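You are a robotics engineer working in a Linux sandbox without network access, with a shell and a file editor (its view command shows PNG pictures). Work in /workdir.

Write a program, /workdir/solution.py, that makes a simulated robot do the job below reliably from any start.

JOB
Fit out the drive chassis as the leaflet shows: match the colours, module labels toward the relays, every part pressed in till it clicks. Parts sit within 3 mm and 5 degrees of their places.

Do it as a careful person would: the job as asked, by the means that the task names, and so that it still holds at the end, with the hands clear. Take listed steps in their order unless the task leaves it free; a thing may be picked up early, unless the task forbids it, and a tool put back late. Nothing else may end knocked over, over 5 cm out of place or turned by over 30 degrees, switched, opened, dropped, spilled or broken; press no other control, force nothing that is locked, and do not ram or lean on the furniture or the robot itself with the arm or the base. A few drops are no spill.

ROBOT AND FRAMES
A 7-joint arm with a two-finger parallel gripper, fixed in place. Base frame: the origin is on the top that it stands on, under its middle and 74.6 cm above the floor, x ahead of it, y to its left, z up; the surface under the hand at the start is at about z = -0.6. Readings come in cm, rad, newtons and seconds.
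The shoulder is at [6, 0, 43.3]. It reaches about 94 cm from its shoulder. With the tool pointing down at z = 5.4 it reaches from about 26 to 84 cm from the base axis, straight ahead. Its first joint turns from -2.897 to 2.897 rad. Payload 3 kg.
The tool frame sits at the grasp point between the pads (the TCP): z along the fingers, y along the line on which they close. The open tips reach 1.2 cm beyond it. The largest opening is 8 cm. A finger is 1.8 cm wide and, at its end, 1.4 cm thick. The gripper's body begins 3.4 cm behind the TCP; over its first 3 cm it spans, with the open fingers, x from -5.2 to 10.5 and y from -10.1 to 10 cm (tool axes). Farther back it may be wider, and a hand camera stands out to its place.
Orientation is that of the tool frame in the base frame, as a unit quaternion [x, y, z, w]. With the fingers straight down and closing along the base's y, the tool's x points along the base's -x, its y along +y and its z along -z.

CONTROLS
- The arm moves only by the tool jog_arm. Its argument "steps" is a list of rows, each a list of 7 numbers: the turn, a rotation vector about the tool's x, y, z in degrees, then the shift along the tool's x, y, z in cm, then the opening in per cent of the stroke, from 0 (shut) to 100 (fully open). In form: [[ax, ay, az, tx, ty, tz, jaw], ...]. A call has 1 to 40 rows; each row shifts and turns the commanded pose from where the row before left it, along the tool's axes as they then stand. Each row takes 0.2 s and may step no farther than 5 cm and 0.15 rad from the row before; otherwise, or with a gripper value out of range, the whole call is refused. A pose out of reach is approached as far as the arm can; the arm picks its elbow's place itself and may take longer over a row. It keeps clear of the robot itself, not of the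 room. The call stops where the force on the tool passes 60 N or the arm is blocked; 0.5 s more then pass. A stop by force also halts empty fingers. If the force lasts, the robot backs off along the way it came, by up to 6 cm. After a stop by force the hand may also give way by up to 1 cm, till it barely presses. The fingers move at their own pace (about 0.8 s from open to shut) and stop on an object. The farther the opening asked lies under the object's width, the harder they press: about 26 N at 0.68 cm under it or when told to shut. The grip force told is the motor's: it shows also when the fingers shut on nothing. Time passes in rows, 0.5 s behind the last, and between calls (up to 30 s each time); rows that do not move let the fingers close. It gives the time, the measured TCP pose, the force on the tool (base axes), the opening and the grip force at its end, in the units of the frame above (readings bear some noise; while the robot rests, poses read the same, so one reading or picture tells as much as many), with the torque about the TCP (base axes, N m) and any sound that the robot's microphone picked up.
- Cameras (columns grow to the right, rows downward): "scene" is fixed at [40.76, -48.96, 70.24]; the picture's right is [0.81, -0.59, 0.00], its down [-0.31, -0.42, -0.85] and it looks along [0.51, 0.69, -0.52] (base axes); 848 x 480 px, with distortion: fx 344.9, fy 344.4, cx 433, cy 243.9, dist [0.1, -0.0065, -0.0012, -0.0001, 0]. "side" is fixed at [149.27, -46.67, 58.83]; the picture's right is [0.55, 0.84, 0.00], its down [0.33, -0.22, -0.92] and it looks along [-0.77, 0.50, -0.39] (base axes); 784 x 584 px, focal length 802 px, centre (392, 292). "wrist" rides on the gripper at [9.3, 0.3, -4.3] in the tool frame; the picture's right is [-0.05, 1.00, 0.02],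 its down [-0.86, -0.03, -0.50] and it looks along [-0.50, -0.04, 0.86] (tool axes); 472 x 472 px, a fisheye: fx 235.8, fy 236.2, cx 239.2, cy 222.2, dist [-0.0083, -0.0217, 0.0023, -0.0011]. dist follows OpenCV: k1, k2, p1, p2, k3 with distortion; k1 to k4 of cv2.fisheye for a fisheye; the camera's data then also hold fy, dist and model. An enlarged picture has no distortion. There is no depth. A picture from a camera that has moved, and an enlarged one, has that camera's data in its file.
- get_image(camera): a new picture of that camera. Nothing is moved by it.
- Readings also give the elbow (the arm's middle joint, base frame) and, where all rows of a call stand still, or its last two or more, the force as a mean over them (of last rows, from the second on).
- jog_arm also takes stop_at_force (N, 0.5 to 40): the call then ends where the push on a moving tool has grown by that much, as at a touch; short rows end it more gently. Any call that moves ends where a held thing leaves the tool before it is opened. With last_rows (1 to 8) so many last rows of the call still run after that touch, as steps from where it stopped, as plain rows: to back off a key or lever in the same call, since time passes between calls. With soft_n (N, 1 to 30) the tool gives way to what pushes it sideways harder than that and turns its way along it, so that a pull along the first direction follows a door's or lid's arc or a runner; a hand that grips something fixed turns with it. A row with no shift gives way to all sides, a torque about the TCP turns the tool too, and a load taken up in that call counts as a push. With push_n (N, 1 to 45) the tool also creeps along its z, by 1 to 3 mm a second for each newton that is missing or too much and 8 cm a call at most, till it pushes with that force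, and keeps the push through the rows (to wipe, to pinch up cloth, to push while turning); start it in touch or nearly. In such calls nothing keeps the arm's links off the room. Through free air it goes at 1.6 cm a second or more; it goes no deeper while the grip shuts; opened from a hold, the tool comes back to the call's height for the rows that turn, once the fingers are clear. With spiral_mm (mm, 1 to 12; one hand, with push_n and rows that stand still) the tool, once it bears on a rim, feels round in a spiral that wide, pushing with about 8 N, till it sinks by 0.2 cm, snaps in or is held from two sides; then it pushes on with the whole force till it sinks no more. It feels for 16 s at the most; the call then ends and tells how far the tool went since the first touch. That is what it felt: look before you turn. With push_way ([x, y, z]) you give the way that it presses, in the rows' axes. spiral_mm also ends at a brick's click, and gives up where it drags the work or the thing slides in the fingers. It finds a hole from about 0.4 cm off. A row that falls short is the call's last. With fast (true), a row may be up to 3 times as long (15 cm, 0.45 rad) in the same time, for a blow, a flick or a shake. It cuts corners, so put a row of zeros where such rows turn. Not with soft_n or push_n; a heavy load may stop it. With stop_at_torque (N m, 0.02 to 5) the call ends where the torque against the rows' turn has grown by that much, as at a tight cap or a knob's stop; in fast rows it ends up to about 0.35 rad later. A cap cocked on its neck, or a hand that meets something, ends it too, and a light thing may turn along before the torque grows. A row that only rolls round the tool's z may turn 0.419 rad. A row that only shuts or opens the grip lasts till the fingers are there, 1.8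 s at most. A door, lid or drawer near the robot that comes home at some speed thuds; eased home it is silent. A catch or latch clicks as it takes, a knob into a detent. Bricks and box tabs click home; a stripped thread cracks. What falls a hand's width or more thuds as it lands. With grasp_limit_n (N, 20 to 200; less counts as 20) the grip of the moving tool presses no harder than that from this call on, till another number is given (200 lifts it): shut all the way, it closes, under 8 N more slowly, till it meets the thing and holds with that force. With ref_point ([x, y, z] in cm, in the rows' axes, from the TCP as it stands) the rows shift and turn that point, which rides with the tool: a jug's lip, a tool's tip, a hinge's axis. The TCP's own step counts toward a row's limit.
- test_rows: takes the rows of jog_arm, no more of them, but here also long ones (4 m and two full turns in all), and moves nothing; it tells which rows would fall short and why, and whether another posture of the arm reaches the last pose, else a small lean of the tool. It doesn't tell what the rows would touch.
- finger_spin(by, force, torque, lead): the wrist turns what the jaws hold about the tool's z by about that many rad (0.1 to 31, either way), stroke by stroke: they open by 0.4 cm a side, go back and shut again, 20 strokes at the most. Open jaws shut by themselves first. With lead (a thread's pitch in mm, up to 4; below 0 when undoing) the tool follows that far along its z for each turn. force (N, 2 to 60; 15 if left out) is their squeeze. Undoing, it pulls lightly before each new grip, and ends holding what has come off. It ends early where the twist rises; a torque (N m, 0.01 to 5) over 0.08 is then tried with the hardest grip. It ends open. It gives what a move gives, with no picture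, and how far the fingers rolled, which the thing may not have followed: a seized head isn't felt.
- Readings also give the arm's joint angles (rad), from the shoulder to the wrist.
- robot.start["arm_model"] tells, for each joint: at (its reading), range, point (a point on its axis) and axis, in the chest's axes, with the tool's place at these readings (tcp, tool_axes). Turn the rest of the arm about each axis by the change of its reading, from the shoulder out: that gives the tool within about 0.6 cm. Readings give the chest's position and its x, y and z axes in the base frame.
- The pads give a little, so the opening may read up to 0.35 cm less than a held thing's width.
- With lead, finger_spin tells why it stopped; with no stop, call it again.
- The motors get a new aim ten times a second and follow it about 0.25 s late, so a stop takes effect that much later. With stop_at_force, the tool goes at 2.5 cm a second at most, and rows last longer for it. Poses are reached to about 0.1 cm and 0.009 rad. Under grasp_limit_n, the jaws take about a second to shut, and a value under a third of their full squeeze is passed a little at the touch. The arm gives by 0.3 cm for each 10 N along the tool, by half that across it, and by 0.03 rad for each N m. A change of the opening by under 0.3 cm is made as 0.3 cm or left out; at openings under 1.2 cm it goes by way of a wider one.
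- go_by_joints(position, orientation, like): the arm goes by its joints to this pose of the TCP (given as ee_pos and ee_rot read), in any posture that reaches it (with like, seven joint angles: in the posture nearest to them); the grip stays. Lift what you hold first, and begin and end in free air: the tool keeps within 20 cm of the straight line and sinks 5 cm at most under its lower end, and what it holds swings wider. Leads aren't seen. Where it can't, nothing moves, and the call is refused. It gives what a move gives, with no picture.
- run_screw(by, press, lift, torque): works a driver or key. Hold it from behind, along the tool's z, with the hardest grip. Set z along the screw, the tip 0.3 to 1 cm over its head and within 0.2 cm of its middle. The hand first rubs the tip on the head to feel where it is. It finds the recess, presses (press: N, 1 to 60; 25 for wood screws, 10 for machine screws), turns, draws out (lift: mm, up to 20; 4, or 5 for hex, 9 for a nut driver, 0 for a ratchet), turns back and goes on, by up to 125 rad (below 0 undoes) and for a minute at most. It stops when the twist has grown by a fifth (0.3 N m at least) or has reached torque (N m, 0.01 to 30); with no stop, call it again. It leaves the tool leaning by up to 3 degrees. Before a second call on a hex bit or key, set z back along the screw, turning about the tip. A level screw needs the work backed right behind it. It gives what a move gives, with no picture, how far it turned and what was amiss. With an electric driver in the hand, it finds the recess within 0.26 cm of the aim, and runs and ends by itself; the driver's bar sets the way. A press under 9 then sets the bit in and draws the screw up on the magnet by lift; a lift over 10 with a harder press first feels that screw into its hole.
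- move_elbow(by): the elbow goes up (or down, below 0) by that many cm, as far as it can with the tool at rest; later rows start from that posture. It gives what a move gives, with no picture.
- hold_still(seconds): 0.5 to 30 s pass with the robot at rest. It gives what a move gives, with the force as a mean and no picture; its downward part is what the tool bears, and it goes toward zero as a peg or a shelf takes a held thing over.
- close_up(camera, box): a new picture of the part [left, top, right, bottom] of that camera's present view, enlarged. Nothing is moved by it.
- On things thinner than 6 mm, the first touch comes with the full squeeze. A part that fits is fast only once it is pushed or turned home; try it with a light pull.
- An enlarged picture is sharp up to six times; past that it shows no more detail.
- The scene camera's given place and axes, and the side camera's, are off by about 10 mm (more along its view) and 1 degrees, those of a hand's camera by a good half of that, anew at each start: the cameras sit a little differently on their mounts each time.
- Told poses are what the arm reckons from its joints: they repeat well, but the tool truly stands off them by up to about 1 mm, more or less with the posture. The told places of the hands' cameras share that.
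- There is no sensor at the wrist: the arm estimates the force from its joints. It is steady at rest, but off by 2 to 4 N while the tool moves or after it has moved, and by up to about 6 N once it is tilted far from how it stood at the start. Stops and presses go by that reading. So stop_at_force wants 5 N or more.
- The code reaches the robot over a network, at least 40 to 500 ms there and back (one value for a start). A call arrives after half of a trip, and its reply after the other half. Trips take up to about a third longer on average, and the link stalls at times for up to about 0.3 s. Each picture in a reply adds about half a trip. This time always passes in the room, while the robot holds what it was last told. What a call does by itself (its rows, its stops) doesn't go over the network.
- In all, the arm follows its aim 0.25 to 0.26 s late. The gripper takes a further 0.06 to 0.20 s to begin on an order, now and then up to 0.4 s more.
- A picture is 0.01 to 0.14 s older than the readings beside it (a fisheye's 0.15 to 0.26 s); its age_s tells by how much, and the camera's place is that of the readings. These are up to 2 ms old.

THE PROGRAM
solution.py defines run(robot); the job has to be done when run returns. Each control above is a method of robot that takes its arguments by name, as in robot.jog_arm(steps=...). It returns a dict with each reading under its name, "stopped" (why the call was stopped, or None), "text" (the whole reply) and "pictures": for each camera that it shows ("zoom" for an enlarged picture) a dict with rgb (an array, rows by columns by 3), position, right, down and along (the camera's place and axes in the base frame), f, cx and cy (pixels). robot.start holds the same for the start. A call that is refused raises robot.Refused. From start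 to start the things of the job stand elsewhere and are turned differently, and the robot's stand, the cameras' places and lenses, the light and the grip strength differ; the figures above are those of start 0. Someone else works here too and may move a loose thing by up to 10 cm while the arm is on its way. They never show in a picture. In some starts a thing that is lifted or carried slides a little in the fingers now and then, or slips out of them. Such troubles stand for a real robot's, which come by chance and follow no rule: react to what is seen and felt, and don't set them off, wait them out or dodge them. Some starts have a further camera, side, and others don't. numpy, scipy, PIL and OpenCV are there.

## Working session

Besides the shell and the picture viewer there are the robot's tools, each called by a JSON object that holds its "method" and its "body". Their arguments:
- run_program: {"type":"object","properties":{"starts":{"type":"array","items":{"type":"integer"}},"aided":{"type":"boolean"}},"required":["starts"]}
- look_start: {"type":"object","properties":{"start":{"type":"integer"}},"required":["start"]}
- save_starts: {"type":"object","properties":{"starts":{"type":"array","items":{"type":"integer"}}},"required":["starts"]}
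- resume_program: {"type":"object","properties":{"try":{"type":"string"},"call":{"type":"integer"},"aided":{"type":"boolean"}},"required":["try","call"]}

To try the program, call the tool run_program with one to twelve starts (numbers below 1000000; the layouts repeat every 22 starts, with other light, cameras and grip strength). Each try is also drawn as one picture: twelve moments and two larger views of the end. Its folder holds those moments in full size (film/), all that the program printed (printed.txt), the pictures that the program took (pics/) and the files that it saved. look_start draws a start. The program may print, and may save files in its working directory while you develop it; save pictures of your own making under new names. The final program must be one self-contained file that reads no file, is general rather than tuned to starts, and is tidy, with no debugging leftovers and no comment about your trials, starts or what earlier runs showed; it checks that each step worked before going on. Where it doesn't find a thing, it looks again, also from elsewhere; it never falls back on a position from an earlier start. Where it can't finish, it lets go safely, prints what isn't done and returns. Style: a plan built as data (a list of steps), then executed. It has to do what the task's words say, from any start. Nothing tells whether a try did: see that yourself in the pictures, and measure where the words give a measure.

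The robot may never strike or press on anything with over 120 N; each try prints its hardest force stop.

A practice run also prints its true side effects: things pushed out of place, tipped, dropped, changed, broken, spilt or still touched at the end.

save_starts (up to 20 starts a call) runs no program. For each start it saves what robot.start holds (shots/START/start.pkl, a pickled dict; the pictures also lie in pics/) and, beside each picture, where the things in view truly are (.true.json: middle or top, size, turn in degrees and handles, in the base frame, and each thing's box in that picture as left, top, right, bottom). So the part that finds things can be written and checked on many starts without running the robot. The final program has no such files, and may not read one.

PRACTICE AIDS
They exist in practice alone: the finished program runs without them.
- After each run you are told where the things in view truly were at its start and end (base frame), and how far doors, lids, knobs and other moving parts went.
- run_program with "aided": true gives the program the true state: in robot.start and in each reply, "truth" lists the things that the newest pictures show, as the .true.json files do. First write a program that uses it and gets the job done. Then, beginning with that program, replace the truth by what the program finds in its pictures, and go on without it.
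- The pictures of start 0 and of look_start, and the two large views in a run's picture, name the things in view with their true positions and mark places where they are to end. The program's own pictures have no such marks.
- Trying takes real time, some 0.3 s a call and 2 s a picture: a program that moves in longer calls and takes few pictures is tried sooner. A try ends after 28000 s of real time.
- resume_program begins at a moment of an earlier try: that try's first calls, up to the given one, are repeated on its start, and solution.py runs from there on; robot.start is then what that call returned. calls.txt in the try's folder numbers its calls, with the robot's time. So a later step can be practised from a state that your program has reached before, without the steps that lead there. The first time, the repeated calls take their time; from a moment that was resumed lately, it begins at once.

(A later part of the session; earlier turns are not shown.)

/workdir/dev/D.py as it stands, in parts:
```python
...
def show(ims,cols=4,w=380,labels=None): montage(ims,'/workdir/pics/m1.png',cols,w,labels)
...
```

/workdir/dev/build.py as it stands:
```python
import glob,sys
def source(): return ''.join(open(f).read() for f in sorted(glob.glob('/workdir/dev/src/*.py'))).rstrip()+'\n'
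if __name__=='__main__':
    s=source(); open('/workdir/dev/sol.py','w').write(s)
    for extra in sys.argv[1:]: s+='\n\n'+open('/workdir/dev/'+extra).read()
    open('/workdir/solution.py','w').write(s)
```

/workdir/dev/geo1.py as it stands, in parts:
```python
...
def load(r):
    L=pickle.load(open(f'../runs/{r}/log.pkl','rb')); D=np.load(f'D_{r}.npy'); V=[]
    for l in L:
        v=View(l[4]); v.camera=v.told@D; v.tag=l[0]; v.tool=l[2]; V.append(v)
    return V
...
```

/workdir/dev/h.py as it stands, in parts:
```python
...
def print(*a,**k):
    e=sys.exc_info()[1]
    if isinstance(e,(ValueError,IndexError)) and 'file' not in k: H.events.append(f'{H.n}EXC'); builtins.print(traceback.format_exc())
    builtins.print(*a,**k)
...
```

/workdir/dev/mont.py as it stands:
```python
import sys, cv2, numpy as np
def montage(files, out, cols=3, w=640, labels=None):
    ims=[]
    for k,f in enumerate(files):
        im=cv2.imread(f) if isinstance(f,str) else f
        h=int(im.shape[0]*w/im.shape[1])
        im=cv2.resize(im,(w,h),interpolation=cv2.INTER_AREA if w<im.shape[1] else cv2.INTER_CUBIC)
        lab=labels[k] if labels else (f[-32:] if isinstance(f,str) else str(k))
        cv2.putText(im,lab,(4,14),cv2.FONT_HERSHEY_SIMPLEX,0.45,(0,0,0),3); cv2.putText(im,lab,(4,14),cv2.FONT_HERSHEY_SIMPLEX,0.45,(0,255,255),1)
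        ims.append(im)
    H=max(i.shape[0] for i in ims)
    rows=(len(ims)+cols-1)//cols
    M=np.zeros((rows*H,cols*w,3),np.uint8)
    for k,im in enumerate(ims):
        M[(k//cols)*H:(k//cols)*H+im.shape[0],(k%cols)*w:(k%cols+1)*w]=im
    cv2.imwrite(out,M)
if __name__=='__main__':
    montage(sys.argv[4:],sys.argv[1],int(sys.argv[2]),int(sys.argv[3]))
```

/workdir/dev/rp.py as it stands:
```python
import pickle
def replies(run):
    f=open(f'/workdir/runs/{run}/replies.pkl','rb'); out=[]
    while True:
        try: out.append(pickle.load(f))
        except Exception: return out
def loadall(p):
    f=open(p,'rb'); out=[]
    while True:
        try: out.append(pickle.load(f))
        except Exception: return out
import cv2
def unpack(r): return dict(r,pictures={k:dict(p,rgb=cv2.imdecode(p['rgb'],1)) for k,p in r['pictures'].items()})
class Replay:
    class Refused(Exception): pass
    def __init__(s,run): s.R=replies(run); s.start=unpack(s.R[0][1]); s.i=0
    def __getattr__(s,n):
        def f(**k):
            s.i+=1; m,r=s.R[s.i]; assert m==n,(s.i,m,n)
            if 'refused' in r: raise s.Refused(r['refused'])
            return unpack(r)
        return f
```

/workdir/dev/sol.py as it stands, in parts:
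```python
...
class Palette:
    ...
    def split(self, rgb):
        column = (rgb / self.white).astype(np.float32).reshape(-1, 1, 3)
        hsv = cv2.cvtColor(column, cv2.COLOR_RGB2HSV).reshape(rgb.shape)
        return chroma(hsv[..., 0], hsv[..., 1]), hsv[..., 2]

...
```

View /workdir/runs/032_start268/film.png

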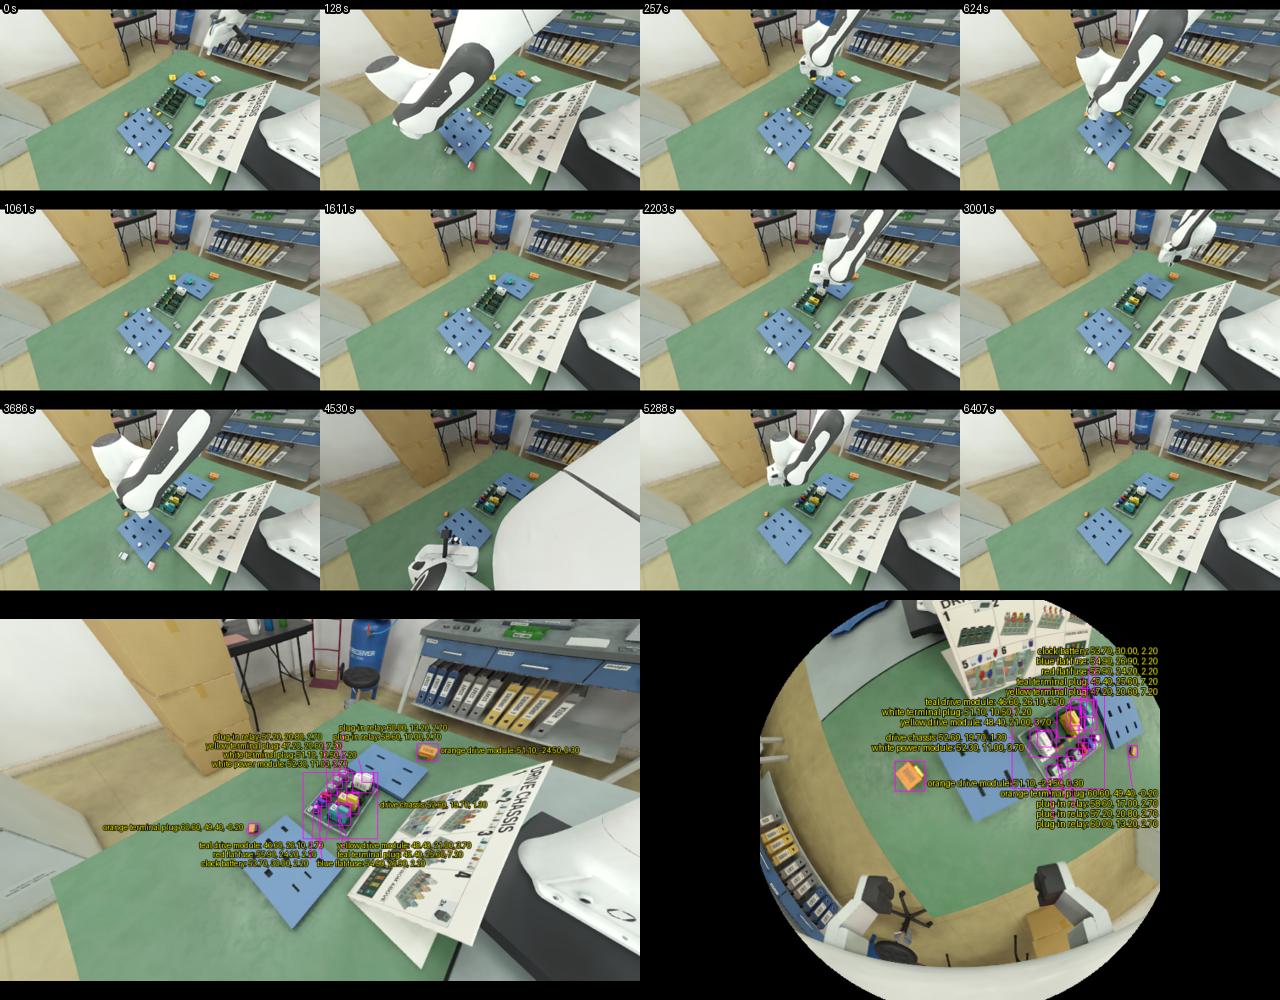

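```bash
cd /workdir; grep -n "left the tool" runs/032_start268/calls.txt | head; head -5 runs/032_start268/calls.txt | cut -c1-200; wc -l runs/032_start268/calls.txt; ls runs/032_start268/pics | head -8; cat dev/D.py; cat dev/h.py
```

```text
1 1.5 s jog_arm
2 3.7 s go_by_joints
3 4.8 s hold_still
4 5.1 s get_image
5 5.4 s close_up
4599 runs/032_start268/calls.txt
000_scene.json
000_scene.png
000_side.json
000_side.png
000_wrist.json
000_wrist.png
004_wrist.json
004_wrist.png
from S import *
from rp import *
class Run:
    def __init__(s,name):
        s.name=name; s.R,s.snaps=pickle.load(open(name,'rb')) if name.endswith('.pkl') else (replies(name),loadall(f'/workdir/runs/{name}/snaps.pkl')); s.start=unpack(s.R[0][1]); s.shapes={}
    def at(s,n,label=None): return [x for x in s.snaps if x['n']<=n and (label is None or x['label']==label)][-1]
    def view(s,d):
        v=View.__new__(View); v.__dict__.update(d); v.hand=Boxes(*d['hand']); v.rgb=list(unpack(s.R[d['n']][1])['pictures'].values())[0]['rgb']; return v
    def bench(s,x):
        b=Bench(Arm(s)); b.resize(x['scale']/b.scale); b.parts=kit(b.chassis,MODULE_COLOURS,FUSE_COLOURS); a=b.arm
        a.tool=a.aim=x['tool']; a.joints=x['joints']; a.width=x['width']; a.mount_error=x['mount']; a.joint_errors=x.get('je',np.zeros(7))
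        for p in b.parts: p.shape=s.shapes.setdefault(p.kind,part_shape(b.scale,p.kind))
        for t,T,k in zip(b.fixtures+b.parts,x['Ts'],x['seated']): t.T=T; t.seated=k
        b.palette=Palette.__new__(Palette); vars(b.palette).update(x['palette']); b.from_edge=s.snaps[0]['edge']
        return b,(b.fixtures+b.parts)[x['i']],[s.view(d) for d in x['views']]
    def truth(s,n,thing,T):
        t=s.R[n][1].get('truth') or []; t=[x for x in (t.get('things',[]) if isinstance(t,dict) else t) if thing.kind in x['name']]
        return min(t,key=lambda x:np.linalg.norm(x['centre']-T[:3,3]),default=None)
def show(ims,cols=4,w=380,labels=None): montage(ims,'/workdir/pics/m1.png',cols,w,labels)
def plan_map(b,p,c,half=20,px=500,marks=()):
    im=np.full((px,px,3),255,np.uint8); k=px/2/half
    U=lambda q:np.round(np.c_[px/2-(q[:,1]-c[1])*k,px/2-(q[:,0]-c[0])*k]).astype(np.int32)
    cs=np.array(list(itertools.product((-1,1),repeat=3)))
    for t,bx in [(None,ROBOT_STAND)]+[(t,t.boxes()) for t in b.fixtures+b.parts if t.T is not None]:
        for T,h in zip(bx.poses,bx.halves): cv2.polylines(im,[cv2.convexHull(U(apply(T,cs*h)))],True,(0,0,255) if t is p else (0,140,0) if t in b.parts else (90,90,90),1,cv2.LINE_AA)
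    for a,w in marks: cv2.arrowedLine(im,*map(tuple,U(np.array([a,a+w])).tolist()),(255,0,0),1,cv2.LINE_AA)
    return im
import pickle, time, traceback, os
np.set_printoptions(precision=2,suppress=True,linewidth=250)
class H:
    n=0; pic=0; bench=None; log=None; t0=time.time(); events=[]; truth={}
def L(*a):
    if H.log: print(f'[{H.n}]',*a,file=H.log,flush=True)
def P(T): return 'None' if T is None else f'{T[:3,3]} up{T[2,:3]}'
class Spy:
    def __init__(s,r): s.r=r; s.start=r.start; s.Refused=r.Refused; s.f=open('replies.pkl','wb'); s.keep('start',r.start)
    def keep(s,n,rep):
        t=rep.get('truth') or []
        for x in (t.get('things',[]) if isinstance(t,dict) else t):
            key=(x['name'],tuple(x['centre']),x.get('yaw'),x.get('tilt'))
            if key not in H.truth: H.truth[key]=1; L('   truth',*key)
        rep=dict(rep); rep['pictures']={k:dict(p,rgb=cv2.imencode('.png',p['rgb'],[cv2.IMWRITE_PNG_COMPRESSION,1])[1].ravel()) for k,p in (rep.get('pictures') or {}).items()}
        pickle.dump((n,rep),s.f); s.f.flush()
    def __getattr__(s,n):
        def f(**k):
            H.n+=1
            try: rep=getattr(s.r,n)(**k)
            except s.Refused as e: L('   REFUSED',n,str(e)[:200]); pickle.dump((n,{'refused':str(e)}),s.f); raise
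            s.keep(n,rep)
            if 'ee_pos' in rep:
                H.F=max(getattr(H,'F',0),rep['force'][2])
                o={a:b for a,b in k.items() if a in ('stop_at_force',)}
                txt=' '.join(l.split(';')[0].replace('the force on the tool changed by as much as was asked','touch') for l in rep['text'].split('\n') if l.split(':')[0] not in rep or l[:5] in ('heard','stopp'))
                L('   .',n[:3],len(k.get('steps',())),*o.values(),np.array(rep['ee_pos']),'F',np.round(rep['force']),'w',rep['grip_width'],round(rep['finger_force']),txt[:260])
            return rep
        return f
def wrap(cls,name,before=None,after=None):
    f=getattr(cls,name)
    def g(self,*a,**k):
        c=before(self,*a,**k) if before else None
        r=f(self,*a,**k)
        if after: after(self,r,c,*a,**k)
        return r
    setattr(cls,name,g)
def saym(p,m):
    if m is None: return 'NONE'
    t=p.T@m.grip.tools; u=m.T@m.grip.tools; ax=abs(m.grip.tools[:3,1]); sg=lambda t:'%+d'%(np.degrees(np.arccos(min(1,-t[2,2])))*np.sign(t[2,0]))
    return f"{'xyz'[ax.argmax()]}{sg(t)}/{sg(u)} o{m.grip.openings-m.grip.widths:.1f} w{m.grip.widths:.2f}>{'seat' if m.holder is p.holder else 'slot' if m.holder else 'stand' if m.T[2,2]>.9 else 'lie'}:{m.cost:.0f} tcp{m.grip.tools[:3,3]} to{m.T[:3,3]}"
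def D(A,B,R=np.eye(3)): return f'd{(A[:3,3]-B[:3,3])@R} r{np.round(turn_vector(A[:3,:3]@B[:3,:3].T)@R/DEG,1)}'
def note(self,*a): L('SETBACK',*a); H.events.append(f'{H.n}'+('s' if 'left the tool' in a[0] else 'R' if 'refused' in a[0] else ':'+str(a[0])[-16:]))
Setback.__init__=lambda self,*a:(note(self,*a),Exception.__init__(self,*a))[1]
wrap(Bench,'__init__',after=lambda s,*a:setattr(H,'bench',s))
wrap(Bench,'find_fixtures',after=lambda s,*a:L('FIXTURES',round(s.scale,3),round(s.table,2),1e3*s.arm.joint_errors[1:6],[P(t.T)[:20] for t in s.fixtures],round(time.time()-H.t0)))
wrap(Bench,'fit_part',after=lambda s,r,*a,**k:setattr(H,'score',max(r[1],getattr(H,'score',0))))
def z(*a,**k): H.score=0
wrap(Bench,'inspect',z,lambda s,r,c,p,x:L('INSPECT',p.name,x,round(H.score,2),P(p.T)))
wrap(Planner,'choose',after=lambda s,r,*a,**k:L('PLAN',s.part.name,saym(s.part,r),round(time.time()-H.t0)))
wrap(Handler,'sight',lambda s,*a:(z(),s.part.T)[1],lambda s,r,c,*a:L('  sight',round(H.score,2),D(s.part.T,c)))
wrap(Handler,'measure',lambda s,*a:(z(),s.arm.tool@inverse(s.grip.tools))[1],lambda s,r,c,*a:L('  measure',round(H.score,2),D(s.part.T,c,s.arm.tool[:3,:3]),P(s.part.T)))
wrap(Planner,'drag',after=lambda s,r,c,w,*a:L('DRAG',s.part.name,round(w,1),r and (P(r[0]),r[1])))
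wrap(Handler,'check_seated',lambda s:z(),lambda s,*a:L('  CHECK',s.part.name,s.part.seated,round(H.score,2)))
wrap(Handler,'push',lambda s,*a:setattr(H,'F',0),lambda s,r,c,g,*a:L('  push',r,s.arm.clicked,'peak',H.F,'left %.2f'%(s.arm.tool[2,3]-g[2,3])))
_fp=fit_pose
def fit_pose(*a,**k):
    r=_fp(*a,**k); H.agree=max(r[1],getattr(H,'agree',0)); H.last=(a,r); return r
wrap(Bench,'refit',lambda s,h,*a:(setattr(H,'agree',0),h.T)[1],lambda s,r,c,h,*a:L('  refit',h.name,round(H.agree,2),D(h.T,c)))
wrap(Handler,'let_go',after=lambda s,*a:L('  let go at',P(s.part.T),'in holder',(inverse(s.part.holder.T)@s.part.T)[:3,3]/s.bench.scale-s.part.place,'click',s.arm.clicked))
wrap(Arm,'develop',after=lambda s,r,*a:setattr(r,'n',H.n))
def snap(label,thing,T,views):
    b=H.bench; things=b.fixtures+b.parts
    pickle.dump(dict(n=H.n,label=label,i=things.index(thing),T=T,Ts=[t.T for t in things],seated=[t.seated for t in things],scale=b.scale,tool=b.arm.tool,joints=b.arm.joints,width=b.arm.width,mount=b.arm.mount_error,je=b.arm.joint_errors,
        views=[dict(v.__dict__,rgb=None,hand=(v.hand.poses,v.hand.halves)) for v in views],palette=vars(b.palette),edge=None if H.edge else b.from_edge),H.snaps); H.snaps.flush(); H.edge=True
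H.edge=False; H.snapped=-1
def snap_fit(s,part,T,views,*a,**k):
    if H.snapped!=H.n:
        names=[f.name for f in traceback.extract_stack()]
        H.snapped=H.n; snap(([n for n in ('sight','measure','inspect','check_seated') if n in names]+['other'])[0],part,T,views)
wrap(Bench,'fit_part',snap_fit)
wrap(Bench,'refit',lambda s,h,views,*a:snap('refit',h,h.T,views))
wrap(Planner,'__init__',lambda s,b,p,*a,**k:snap('plan',p,p.T,[]))
import builtins,sys
def print(*a,**k):
    e=sys.exc_info()[1]
    if isinstance(e,(ValueError,IndexError)) and 'file' not in k: H.events.append(f'{H.n}EXC'); builtins.print(traceback.format_exc())
    builtins.print(*a,**k)
_run=run
def run(robot):
    H.log=open('log.txt','w'); H.snaps=open('snaps.pkl','wb')
    import contextlib
    try:
        with contextlib.redirect_stdout(H.log): _run(Spy(robot))
    except Exception: L(traceback.format_exc()); print(traceback.format_exc()[-300:])
    print(H.n,round(time.time()-H.t0),''.join('+' if p.seated else '-' for p in H.bench.parts),' '.join(H.events)[:300])
```

```bash
cd /workdir; cat runs/032_start268/pics/005_*.json | head -50 | tr -d '\n ' ; echo; python3 - <<'E'
import json,glob,re,numpy as np
t={}
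for l in open('runs/032_start268/calls.txt'):
    a=l.split(); t[int(a[0])]=float(a[1])
out=[]
for f in glob.glob('runs/032_start268/pics/*zoom*.json'):
    n=int(re.findall(r'(\d+)_',f.split('/')[-1])[0]); j=json.load(open(f))
    out.append((n,j))
out.sort(key=lambda x:x[0])
print(len(out))
for n,j in out:
    if 850<t[n]<1400:
        p=np.array(j['position']); 
        import cv2
        w,h=j.get('width',0),j.get('height',0)
        d=np.array(j['along'])+ (w/2-j['cx'])/j['f']*np.array(j['right'])+(h/2-j['cy'])/j['f']*np.array(j['down'])
        q=p+d*(1-p[2])/d[2]
        if p[2]<40: print(n,t[n],p.round(0),q.round(0)[:2],end=' | ')
E
```

```text
1309
562 851.7 [44. 57. 21.] [41. 64.] | 567 860.3 [36. 29. 20.] [29. 30.] | 571 865.4 [46. 35. 17.] [43. 34.] | 578 878.1 [ 45. -32.  10.] [ 49. -29.] | 580 880.2 [ 45. -32.   3.] [ 46. -31.] | 592 894.8 [ 47. -34.  18.] [ 43. -56.] | 594 897.0 [ 48. -34.  15.] [ 43. -53.] | 599 904.5 [ 48. -34.  20.] [ 42. -59.] | 604 910.5 [ 49. -35.  18.] [ 32. -19.] | 606 911.9 [ 49. -35.  15.] [ 34. -22.] | 620 937.5 [ 38. -34.  14.] [ 42. -40.] | 622 941.5 [ 38. -34.  11.] [ 42. -40.] | 631 954.6 [43.  8. 13.] [50.  1.] | 632 955.5 [43.  8. 13.] [47.  0.] | 634 958.7 [43.  8. 12.] [49.  2.] | 635 961.2 [43.  8. 12.] [46.  1.] | 647 978.5 [43.  8. 15.] [49.  4.] | 650 981.9 [53. 19. 24.] [41. -0.] | 654 984.7 [43. 25. 21.] [45. 10.] | 657 986.3 [59. 10. 21.] [64.  5.] | 660 989.6 [53. 11. 24.] [53. -0.] | 663 990.4 [53. -1. 20.] [53.  1.] | 666 997.3 [42. 16. 20.] [46.  2.] | 672 1003.2 [ 56. -29.  10.] [ 61. -27.] | 674 1003.7 [ 56. -29.   2.] [ 58. -28.] | 689 1021.1 [ 55. -22.  20.] [ 57. -31.] | 692 1023.5 [ 55. -34.  17.] [ 57. -31.] | 695 1027.4 [ 45. -16.  17.] [ 48. -29.] | 741 1096.3 [ 54. -23.  21.] [ 62. -29.] | 745 1099.1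 [ 65. -23.  17.] [ 63. -22.] | 748 1100.8 [ 48. -33.  17.] [ 61. -30.] | 752 1110.4 [-7. 84. 23.] [-7. 95.] | 756 1114.1 [-7. 72. 19.] [-0. 77.] | 761 1126.6 [ 9. 89. 22.] [  6. 105.] | 764 1130.1 [22. 89. 19.] [ -3. 111.] | 768 1134.3 [-13.  88.  20.] [-21. 102.] | 771 1137.9 [-7. 91. 20.] [-22. 103.] | 774 1141.9 [60. 49. 21.] [62. 59.] | 777 1147.1 [60. 61. 17.] [61. 60.] | 807 1185.5 [ 48. -25.  21.] [ 47. -15.] | 810 1186.3 [ 59. -25.  17.] [ 49. -16.] | 817 1193.9 [60. 49. 21.] [62. 58.] | 820 1194.7 [60. 60. 17.] [61. 59.] | 823 1202.3 [14. 82. 23.] [ 8. 91.] | 826 1204.0 [25. 82. 19.] [16. 92.] | 829 1207.4 [13. 86. 21.] [ 8. 94.] | 833 1210.0 [19. 76. 17.] [22. 90.] | 836 1211.7 [-8. 82. 23.] [-9. 93.] | 839 1215.7 [ 2. 77. 19.] [-1. 90.] | 842 1216.5 [ 1. 84. 23.] [ 2. 94.] | 845 1223.1 [12. 84. 19.] [ 2. 94.] | 850 1230.7 [ 52. -20.  23.] [ 50. -10.] | 853 1239.6 [ 62. -14.  19.] [ 50. -11.] | 901 1299.2 [ 54. -23.  21.] [ 62. -29.] | 905 1304.4 [ 65. -23.  17.] [ 63. -22.] | 908 1308.1 [ 48. -33.  17.] [ 61. -30.] | 913 1317.1 [12. 88. 22.] [ 15. 109.] | 917 1324.3 [22. 89. 19.] [ -3. 110.] | 920 1330.6 [-7. 84. 23.] [-15.  91.] | 923 1334.5 [ 4. 84. 19.] [-7. 94.] | 926 1344.6 [-13.  88.  20.] [-21. 102.] | 929 1349.2 [-7. 91. 20.] [-22. 103.] | 932 1353.5 [59. 49. 21.] [61. 59.] | 935 1357.0 [59. 61. 17.] [61. 60.] | 966 1398.3 [60. 49. 21.] [62. 58.] | cat: 'runs/032_start268/pics/005_*.json': No such file or directory
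Traceback (most recent call last):
  File "<stdin>", line 12, in <module>
KeyError: 4600
```

```bash
cd /workdir/dev; ls ../runs/032_start268/pics | grep -E '^(689|692|695)_'; cat ../runs/032_start268/pics/689_zoom.json | tr -d '\n '; cat S.py rp.py | head -60; python3 - <<'E'
from D import *
ns=[672,674,689,692,695,741,745,748,807,810,850,853]
ims=[cv2.imread(f'/workdir/runs/032_start268/pics/{n}_zoom.png') for n in ns]
show(ims,4,320,[str(n) for n in ns])
E
```

```text
689_zoom.json
689_zoom.png
692_zoom.json
692_zoom.png
695_zoom.json
695_zoom.png
{"position":[55.19,-21.88,20.26],"right":[-0.865,0.5012,-0.0244],"down":[0.4856,0.8484,0.2106],"along":[0.1262,0.1703,-0.9772],"f":651.2,"cx":217.2,"cy":404.5,"age_s":0.186}import build
open('/workdir/dev/sol.py','w').write(build.source())
from sol import *
import sol, pickle, time, glob, sys
from mont import montage
np.set_printoptions(precision=3,suppress=True,linewidth=200)
def draw(view,items,screens=Boxes(),up=1,col=(255,0,255)):
    im=cv2.resize(view.rgb[...,::-1].copy(),None,fx=up,fy=up,interpolation=cv2.INTER_CUBIC)
    for shape,T in items:
        m=match_edges(shape,T,view,screens,0.05)
        for u in (view.project(apply(T,m.points))+.5)*up-.5: cv2.circle(im,(int(u[0]*16),int(u[1]*16)),14,col,-1,cv2.LINE_AA,4)
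    return im

def load_views(recs):
    vs=[]
    for d in recs:
        v=View.__new__(View); v.__dict__.update(d)
        if v.rgb.ndim<3: v.rgb=cv2.imdecode(v.rgb,1)
        h=hand_boxes(d['width']).moved(d['tool']); v.hand=Boxes(h.poses[:7],h.halves[:7]).grown(0.1); vs.append(v)
    return vs

RUNS={int(r.split('start')[1]):r for r in sorted(glob.glob('/workdir/runs/*')) if glob.glob(r+'/data.pkl')}
def data(k): return pickle.load(open(RUNS[k]+'/data.pkl','rb'))
def true_table(d): return np.median([t['foot_top_z'][0] for t in d['truth'] if 'chassis' in t['name']])
def true_scale(d): return np.mean([t['size'][0]/24 for t in d['truth'] if t['name']=='drive chassis'])
class FakeArm: mount_error=np.eye(4)
def bench(k):
    d=data(k); b=Bench(FakeArm()); b.overview=load_views(d['survey']); b.cs=load_views(d.get('chassis',[]))
    b.close=[(x,load_views(v)) for x,v in d['parts']]; b.truth=d['truth']
    Ts,s,D=pickle.load(open(RUNS[k]+'/fix.pkl','rb')); b.resize(s/b.scale); b.set_mount(D,b.overview+b.cs+[v for _,vs in b.close for v in vs])
    for t,T in zip(b.fixtures,Ts): t.T=T
    return b
def kind_colour(n):
    k=[k for k in ('relay','module','plug','fuse','battery') if k in n][0]
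    return k,{'relay':'grey','battery':'purple'}.get(k,n.split()[0])
def make_parts(b):
    sh={k:part_shape(b.scale,k) for k in ('module','plug','relay','fuse','battery')}; C=('white','orange','yellow','teal')
    L=[('module',c) for c in C]+[('plug',c) for c in C]+[('relay','grey')]*3+[('fuse','red'),('fuse','blue'),('battery','purple')]
    b.parts=[Thing(f'{c} {k}',k,c,sh[k]) for k,c in L]
def sym_gap(kind,A,B):
    if kind=='battery': return np.linalg.norm(A[:3,3]-B[:3,3]),np.degrees(np.arccos(min(1,A[:3,2]@B[:3,2])))
    return min([gap(A,B)]+([gap(A@pose(turn(Z*np.pi)),B)] if kind!='module' else []),key=lambda g:g[1])
import truth
def planning_bench(k):
    b=bench(k); b.arm.model=Kinematics(truth.start(k%22)); b.learn_palette(); b.parts=kit(b.chassis,MODULE_COLOURS,FUSE_COLOURS)
    b.search=lambda *p:None; b.find_parts()
    for p,T in zip(b.parts,pickle.load(open(RUNS[k]+'/parts.pkl','rb'))): p.T=T
    return b
def say(p,m):
    if m is None: return 'NONE'
    t=p.T@m.grip.tools; u=m.T@m.grip.tools; ax=abs(m.grip.tools[:3,1]); sg=lambda t:'%+d'%(np.degrees(np.arccos(-t[2,2]))*np.sign(t[2,0]))
    return f"{'xyz'[ax.argmax()]}{sg(t)}/{sg(u)}{'' if m.grip.openings-m.grip.widths>1.2 else '!' if m.grip.openings-m.grip.widths>.7 else '!!'}>{'seat' if m.holder is p.holder else 'slot' if m.holder else 'stand' if m.T[2,2]>.9 else 'lie'}:{m.cost:.0f}"
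import pickle
def replies(run):
    f=open(f'/workdir/runs/{run}/replies.pkl','rb'); out=[]
    while True:
        try: out.append(pickle.load(f))
        except Exception: return out
def loadall(p):
    f=open(p,'rb'); out=[]
```

View /workdir/pics/m1.png

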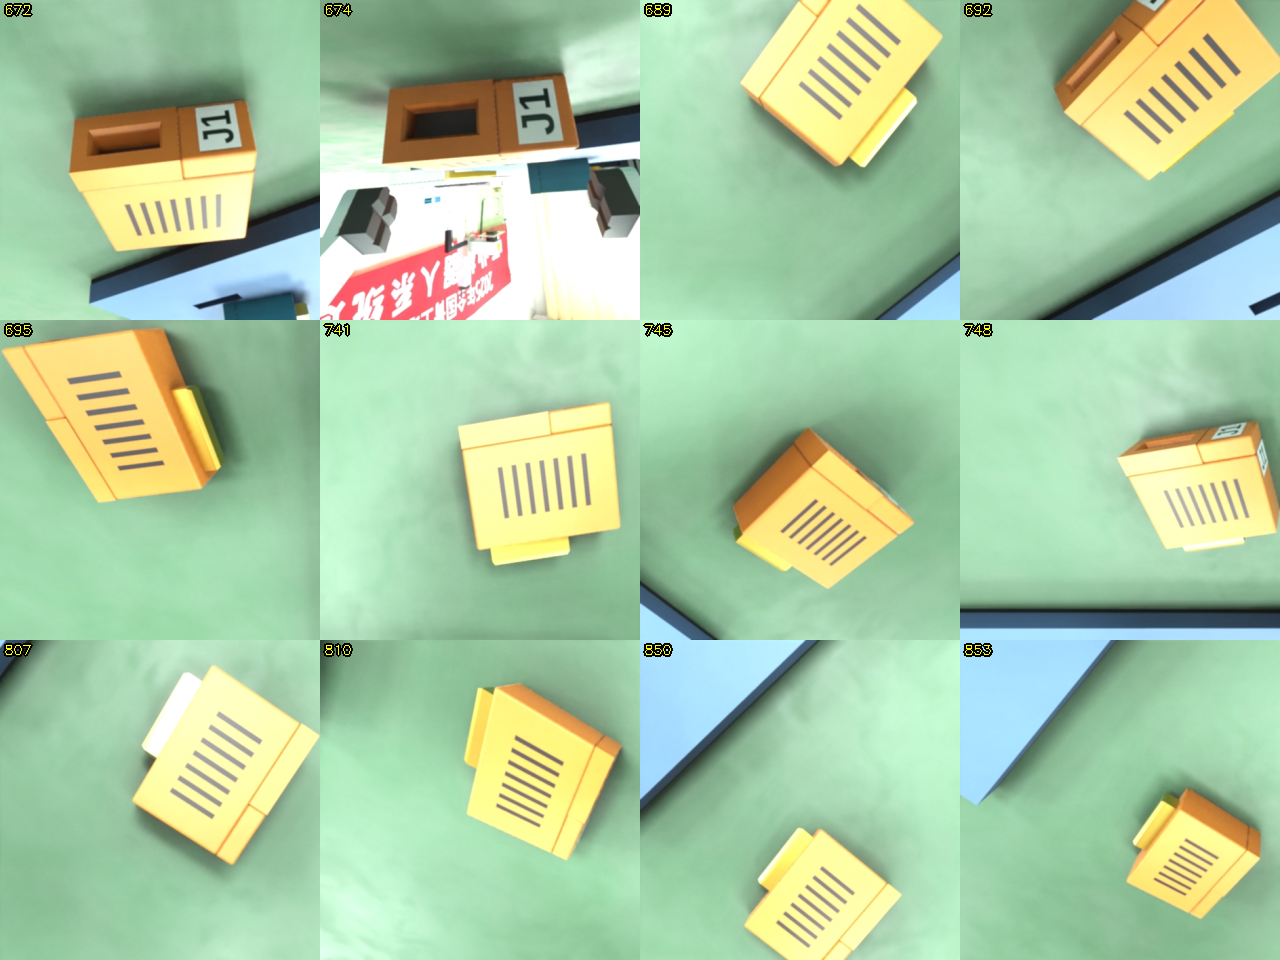

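```bash
cd /workdir/dev; python3 - <<'E'
from D import *
import json,re
for n,(x,y) in {689:(.6,.35),692:(.6,.4),695:(.3,.45),741:(.8,.62),745:(.6,.72),748:(.9,.6),807:(.6,.2),810:(.6,.2)}.items():
    im=cv2.imread(f'/workdir/runs/032_start268/pics/{n}_zoom.png')[...,::-1]; h,w=im.shape[:2]
    p=im[int(y*h)-3:int(y*h)+3,int(x*w)-3:int(x*w)+3].reshape(-1,3)
    print(n,p.mean(0),p.min(0),cv2.cvtColor(p.mean(0).astype(np.float32)[None,None],cv2.COLOR_RGB2HSV)[0,0])
t={}
for l in open('../runs/032_start268/calls.txt'):
    a=l.split(); t[int(a[0])]=float(a[1])
out=[]
for f in glob.glob('../runs/032_start268/pics/*zoom*.json'):
    n=int(re.findall(r'(\d+)_',f.split('/')[-1])[0]); j=json.load(open(f))
    out.append((n,j))
out.sort(key=lambda x:x[0])
for n,j in out:
    if 1900<t.get(n,0)<2700:
        p=np.array(j['position'])
        if p[2]<40: print(n,int(t[n]),p.round(0).astype(int),end=' | ')
E
```

```text
689 [166.667 160.611 140.056] [137 141 127] [ 46.347   0.16  166.667]
692 [254.778 241.111 147.389] [253 234 145] [ 52.364   0.422 254.778]
695 [247.333 193.167  97.528] [222 150  64] [ 38.305   0.606 247.333]
741 [254.667 252.472 150.083] [254 250 147] [ 58.741   0.411 254.667]
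745 [212.361 187.694 127.028] [124 121 106] [ 42.656   0.402 212.361]
748 [203.111 192.639 155.306] [153 156 141] [ 46.856   0.235 203.111]
807 [254.194 254.139 194.25 ] [251 251 185] [ 59.944   0.236 254.194]
810 [254.639 245.528 128.972] [254 244 127] [ 55.65    0.494 254.639]
1326 1901 [ 1 72 19] | 1331 1905 [98  4 22] | 1334 1909 [94 -2 19] | 1341 1918 [68  2 19] | 1343 1921 [68  2 12] | 1356 1944 [ 53 -40  10] | 1358 1946 [ 53 -40   2] | 1370 1964 [ 46 -30  15] | 1372 1966 [ 46 -30  11] | 1383 1982 [56 23 17] | 1384 1982 [56 23 17] | 1386 1985 [56 23 12] | 1387 1990 [56 23 12] | 1399 2008 [56 23 14] | 1406 2020 [68 -4  9] | 1408 2025 [68 -4  4] | 1420 2045 [61 -3 23] | 1422 2050 [61 -3 17] | 1435 2070 [53  2 15] | 1437 2074 [53  2 13] | 1445 2085 [37 23 18] | 1446 2086 [37 23 18] | 1449 2093 [37 23 13] | 1450 2095 [37 23 13] | 1462 2111 [37 23 15] | 1466 2118 [54 27 15] | 1468 2119 [54 27  6] | 1476 2130 [55 -4 15] | 1478 2132 [55 -4  9] | 1492 2147 [ 72 -15  10] | 1494 2151 [ 72 -15   3] | 1508 2171 [ 64 -10  21] | 1510 2173 [ 64 -10  15] | 1524 2195 [54 -9 15] | 1526 2197 [54 -9 10] | 1534 2207 [42  8 18] | 1535 2208 [42  8 18] | 1537 2210 [42  8 15] | 1538 2211 [42  8 15] | 1556 2232 [42  8 17] | 1559 2236 [53 19 24] | 1562 2239 [43 25 21] | 1565 2243 [59  9 21] | 1568 2251 [51 10 28] | 1571 2254 [51 -1 24] | 1574 2256 [41 16 24] | 1578 2260 [42  8 18] | 1582 2264 [52 10 27] | 1585 2265 [42 16 24] | 1588 2272 [52 -1 24] | 1592 2274 [57  4 19] | 1594 2278 [57  4 16] | 1615 2303 [57  4 19] | 1618 2306 [53 20 24] | 1621 2310 [63 14 21] | 1624 2316 [43 14 21] | 1627 2320 [52 10 28] | 1630 2324 [52 -1 24] | 1633 2328 [41 16 24] | 1678 2385 [66  3 20] | 1681 2390 [66 -9 17] | 1685 2395 [ 51 -22  20] | 1689 2402 [ 61 -27  17] | 1693 2410 [41  2 22] | 1697 2415 [47 -7 19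] | 1700 2420 [66  4 22] | 1703 2424 [72 -6 19] | 1706 2429 [50 31 20] | 1709 2433 [39 30 17] | 1738 2475 [ 50 -22  20] | 1743 2479 [ 62 -22  17] | 1747 2483 [52 17 22] | 1751 2491 [64 17 19] | 1754 2493 [60 49 20] | 1757 2496 [70 43 17] | 1760 2497 [60 60 17] | 1763 2500 [20 81 22] | 1766 2503 [26 71 19] | 1769 2504 [63 14 22] | 1772 2510 [63  3 19] | 1775 2514 [60 47 22] | 1778 2519 [70 41 19] | 1781 2523 [91 16 22] | 1785 2529 [91  4 19] | 1789 2532 [ 4 78 22] | 1792 2537 [ 5 66 19] | 1796 2544 [16 78 19] | 1843 2605 [ 58 -21  19] | 1846 2610 [ 46 -31  17] | 1850 2616 [66  2 20] | 1853 2620 [72 -7 17] | 1856 2627 [66  3 22] | 1859 2631 [72 -6 19] | 1862 2636 [41  2 22] | 1865 2639 [47 -8 19] | 1868 2642 [ 54 -27  20] | 1871 2646 [ 64 -33  17] | 1901 2679 [ 50 -22  20] | 1906 2688 [ 62 -22  17] | 1910 2690 [20 80 22] | 1913 2692 [26 70 19] | 1916 2695 [61 48 20] | 1919 2696 [70 43 17] | 1922 2699 [ 4 78 22] | 
```

```bash
cd /workdir/dev; python3 - <<'E'
from D import *
ns=[1534,1535,1537,1538,1556,1568,1571,1574,1578,1592,1594,1615,1627,1630,1633]
ims=[cv2.imread(f'/workdir/runs/032_start268/pics/{n}_zoom.png') for n in ns]
show(ims,5,280,[str(n) for n in ns])
E
sed -n 1536,1557p ../runs/032_start268/calls.txt | tr '\n' ' '
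```

```text
1536 2209.4 s jog_arm 1537 2210.3 s jog_arm 1538 2211.2 s jog_arm 1539 2212.2 s jog_arm 1540 2213.0 s jog_arm 1541 2213.9 s jog_arm 1542 2214.8 s jog_arm 1543 2216.6 s jog_arm 1544 2217.4 s jog_arm 1545 2219.3 s jog_arm 1546 2220.7 s jog_arm 1547 2220.9 s close_up 1548 2223.7 s go_by_joints 1549 2224.9 s hold_still 1550 2225.1 s close_up 1551 2227.2 s go_by_joints 1552 2228.4 s hold_still 1553 2228.6 s close_up 1554 2230.9 s go_by_joints 1555 2232.1 s hold_still 1556 2232.3 s close_up 1557 2234.7 s go_by_joints 
```

View /workdir/pics/m1.png

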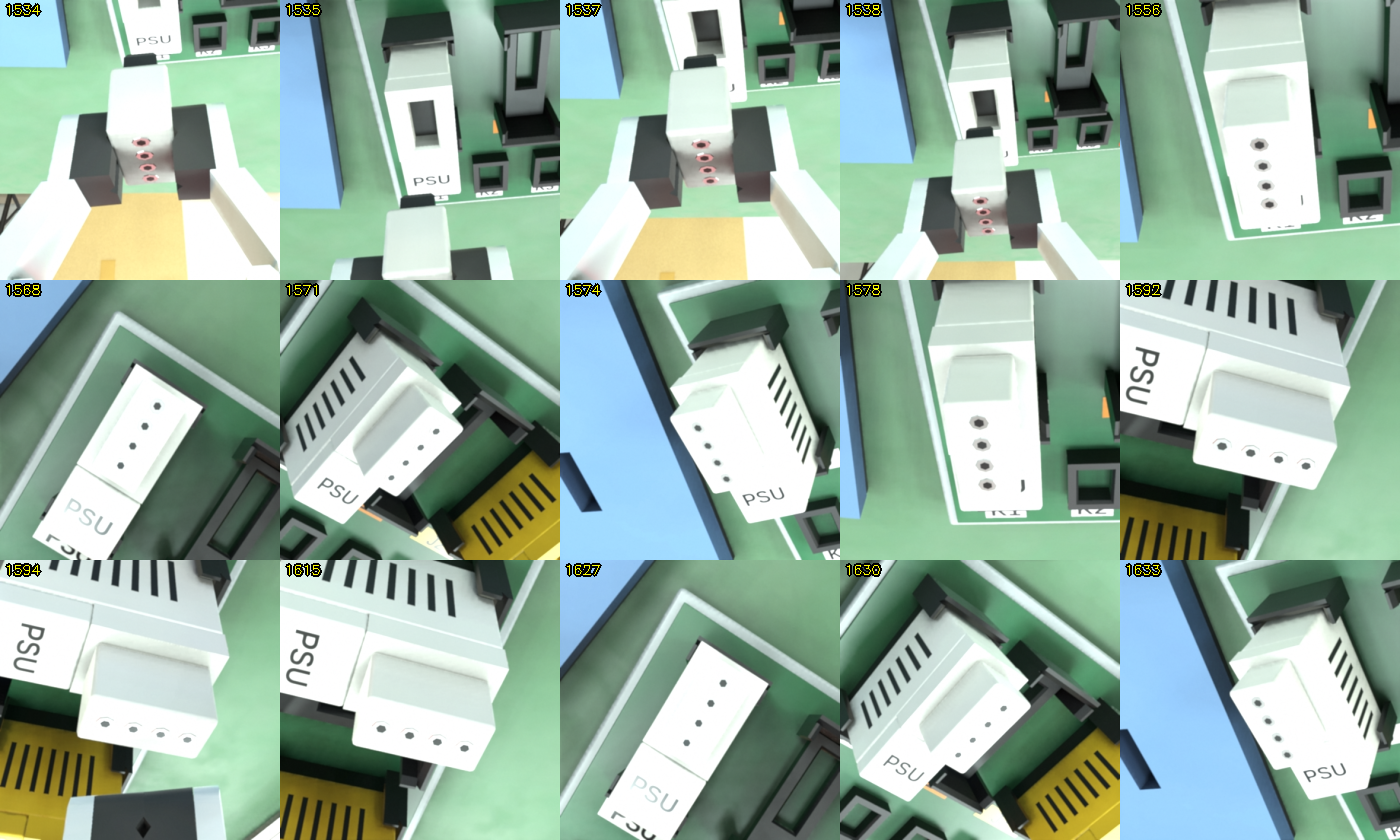

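```bash
cd /workdir/dev; cat src/30_view.py | sed -n 55,149p; cat a25.py; grep -n "GRIP_FORCE" src/*; grep -n "def at_seat" -A14 src/*
```

```text
    grid = np.zeros((len(flat) // 1024 + 1, 1024, 2), np.float32)
    grid.reshape(-1, 2)[:len(flat)] = flat
    values = cv2.remap(image, grid, None, cv2.INTER_LINEAR, borderMode=cv2.BORDER_REPLICATE)
    return values.reshape((-1,) + image.shape[2:])[:len(flat)].reshape(pixels.shape[:-1] + image.shape[2:])


@dataclass
class EdgeMatch:
    """Model edge points paired with the planes of sight through the picture's edges."""
    view: View
    index: np.ndarray
    points: np.ndarray
    planes: np.ndarray
    weight: np.ndarray
    strength: np.ndarray

    def misfit(self, T):
        return dot(apply(T, self.points) - self.view.eye, self.planes)

    def agreeing(self, T, reach):
        return (self.weight * self.strength)[np.abs(self.misfit(T)) < 0.8 * reach].sum()


def match_edges(shape, T, view, screens, reach):
    """Searches across each visible edge of the shape, up to reach cm, for an edge in the picture."""
    points, along, weight = shape.edges_from(apply(inverse(T), view.eye))
    world = apply(T, points)
    pixels = view.project(world)
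    tangents = view.project(apply(T, points + 0.05 * along)) - pixels
    resolution = view.resolution(T[:3, 3])
    width = int(np.clip(reach * resolution, 2, 40)) + 2
    index = np.flatnonzero((weight > 0) & ~(shape.fine & (reach > 0.2)) & view.shows(pixels, width / 2 + 1)
                           & (np.linalg.norm(tangents, axis=1) > 0.015 * resolution))
    screens = screens + view.hand + shape.solids.grown(-0.06).moved(T)
    index = index[screens.first_hit(view.eye, world[index] - view.eye) > 1]
    pixels, tangents = pixels[index], unit(tangents[index])
    normals = tangents[:, ::-1] * (1, -1)

    steps = np.arange(-width - 1, width + 2)
    probes = pixels[:, None] + steps[:, None] * normals[:, None]
    image = view.rgb.astype(np.float32)
    profile = sum(sample(image, probes + t * tangents[:, None]) for t in (-3, -1, 1, 3)) / 4
    slope = np.linalg.norm(profile[:, 2:] - profile[:, :-2], axis=2)
    left, mid, right = slope[:, :-2], slope[:, 1:-1], slope[:, 2:]
    merit = np.sqrt(mid) * (mid >= left) * (mid > right) * np.exp(-(steps[2:-2] / width) ** 2)
    best = merit.argmax(1)
    left, mid, right = (a[np.arange(len(best)), best] for a in (left, mid, right))
    offset = steps[2:-2][best] + np.clip(0.5 * (right - left) / (2 * mid - left - right + 1e-6), -0.5, 0.5)
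    found = pixels + offset[:, None] * normals
    planes = unit(np.cross(view.rays(found - tangents), view.rays(found + tangents)))
    strength = np.clip((mid - 5) / 15, 0, 1) * (merit.max(1, initial=0) > 0)
    return EdgeMatch(view, index, points[index], planes, weight[index], strength)


def robust(misfit, tolerance):
    return 1 / (1 + (misfit / tolerance) ** 2) ** 2


def nudged(T, step):
    """The pose turned about its own origin by step[:3] and shifted by step[3:6]."""
    return pose(turn(step[:3]) @ T[:3, :3], T[:3, 3] + step[3:6])


def hinged(axis, firmness):
    """The stiffness of a fit that shifts freely, and turns freely about the axis alone."""
    stiffness = np.diag([1, 1, 1, 0.3, 0.3, 0.3])
    stiffness[:3, :3] += firmness * (np.eye(3) - np.outer(axis, axis))
    return stiffness


FREE, LEVEL = hinged(Z, 0), hinged(Z, 1e7)


def fit_pose(shape, T, views, screens, reaches=(0.4, 0.25, 0.15, 0.1, 0.07), stiffness=FREE):
    """Moves the shape onto the pictures' edges. Gives its pose and the share of its edges that agree."""
    first, matches = T, []
    for reach in reaches:
        matches = [match_edges(shape, T, view, screens, reach) for view in views]
        points, planes = (np.concatenate([getattr(m, key) for m in matches]) for key in ("points", "planes"))
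        trust = np.concatenate([m.weight * m.strength for m in matches])
        for _ in range(3):
            misfit = np.concatenate([m.misfit(T) for m in matches])
            J = np.c_[np.cross(points @ T[:3, :3].T, planes), planes]
            weighted = J.T * trust * robust(misfit, 0.7 * reach)
            drift = np.r_[turn_vector(T[:3, :3] @ first[:3, :3].T), T[:3, 3] - first[:3, 3]]
            T = nudged(T, -np.linalg.solve(weighted @ J + stiffness, weighted @ misfit + stiffness @ drift))
    return T, sum(m.agreeing(T, reaches[-1]) for m in matches) / (sum(m.weight.sum() for m in matches) + 3)


def evidence(shape, T, views, screens):
    """The shape's edges that the views show, less those that they should show and don't."""
    matches = [match_edges(shape, T, view, screens, 0.07) for view in views]
    return sum(2 * m.agreeing(T, 0.07) - m.weight.sum() for m in matches)


# snaps: force before, jump, stop
import sys,re,glob,numpy as np
rows=[]
for f in sorted(glob.glob('/workdir/runs/0*_start*/log.txt')):
    if not sys.argv[1]<=f.split('/')[3][:3]<=sys.argv[2]: continue
    prev=None; name='?'
    for l in open(f):
        if 'PLAN' in l: name=[k for k in('module','plug','relay','fuse','battery') if k in l][0][0]
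        m=re.search(r'\[(\d+)\] +\. jog (\d+) (\d+ )?\[(.*?)\] F \[(.*?)\] w ([\d.]+) (\d+)',l)
        if m:
            cur=np.array((m[4]+' '+m[5]).split(),float)
            if 'snap' in l and prev is not None:
                s=re.search(r'limit at (\d+)',l)
                rows.append((prev[5],prev[2]-cur[2],np.hypot(*(prev-cur)[:2]),np.hypot(*prev[3:5]),int(m[7]),int(s[1]) if s else 0,name,f.split('/')[3][1:3]+':'+f.split('/')[3][-3:]))
            prev=cur
A=np.array([r[:6] for r in rows]); K=np.array([r[6] for r in rows]); print(len(A))
for lo,hi in ((0,20),(20,25),(25,29),(29,33),(33,37),(37,60)):
    s=(A[:,0]>=lo)&(A[:,0]<hi); print(lo,hi,' '.join(f'{k}:{(s&(K==k)).sum()}/{(s&(K==k)&(A[:,5]>0)).sum()}/{(s&(K==k)&(A[:,5]>62)).sum()} d{np.median(A[s&(K==k),1]) if (s&(K==k)).any() else 0:.2f}' for k in 'mprfb'))
for r in sorted(rows,key=lambda r:-r[5]):
    if r[5]>62: print('F%.0f d%.2f side%.2f Fs%.0f g%d STOP%d %s %s'%r)
print(sorted(A[A[:,5]>0,5].astype(int).tolist()))
src/40_arm.py:4:GRIP_FORCE = 25
src/40_arm.py:186:        self.jog(self.aim, grasp_limit_n=GRIP_FORCE)
src/85_handling.py:192:            stopped = arm.jog(shifted(arm.aim, step), grasp_limit_n=GRIP_FORCE + int(100 * np.clip(0.3 - height, 0, 1)))
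src/50_fixtures.py:32:    def at_seat(self, T, proud=0.0):
src/50_fixtures.py-33-        """Whether this pose is that of its seat, or higher by no more than proud."""
src/50_fixtures.py-34-        seats = self.seats()
src/50_fixtures.py-35-        off, angle = (T - seats[0])[:3, 3], min(gap(T, seat)[1] for seat in seats)
src/50_fixtures.py-36-        square = angle < 5 or self.kind == "battery" and T[2, 2] > np.cos(5 * DEG)
src/50_fixtures.py-37-        return square and np.hypot(*off[:2]) < 0.4 and -0.4 < off[2] < 0.3 + proud
src/50_fixtures.py-38-
src/50_fixtures.py-39-
src/50_fixtures.py-40-def triangulate(views):
src/50_fixtures.py-41-    """The correction of the camera's mount that makes the rays to matched features meet, and where they meet."""
src/50_fixtures.py-42-    sift, features, pairs = cv2.SIFT_create(500), [], []
src/50_fixtures.py-43-    for view in views:
src/50_fixtures.py-44-        points, descriptors = sift.detectAndCompute(cv2.cvtColor(view.rgb, cv2.COLOR_RGB2GRAY), None)
src/50_fixtures.py-45-        if len(points) > 5:
src/50_fixtures.py-46-            rays = view.rays(cv2.KeyPoint_convert(points) - 0.25) @ view.camera[:3, :3]
```

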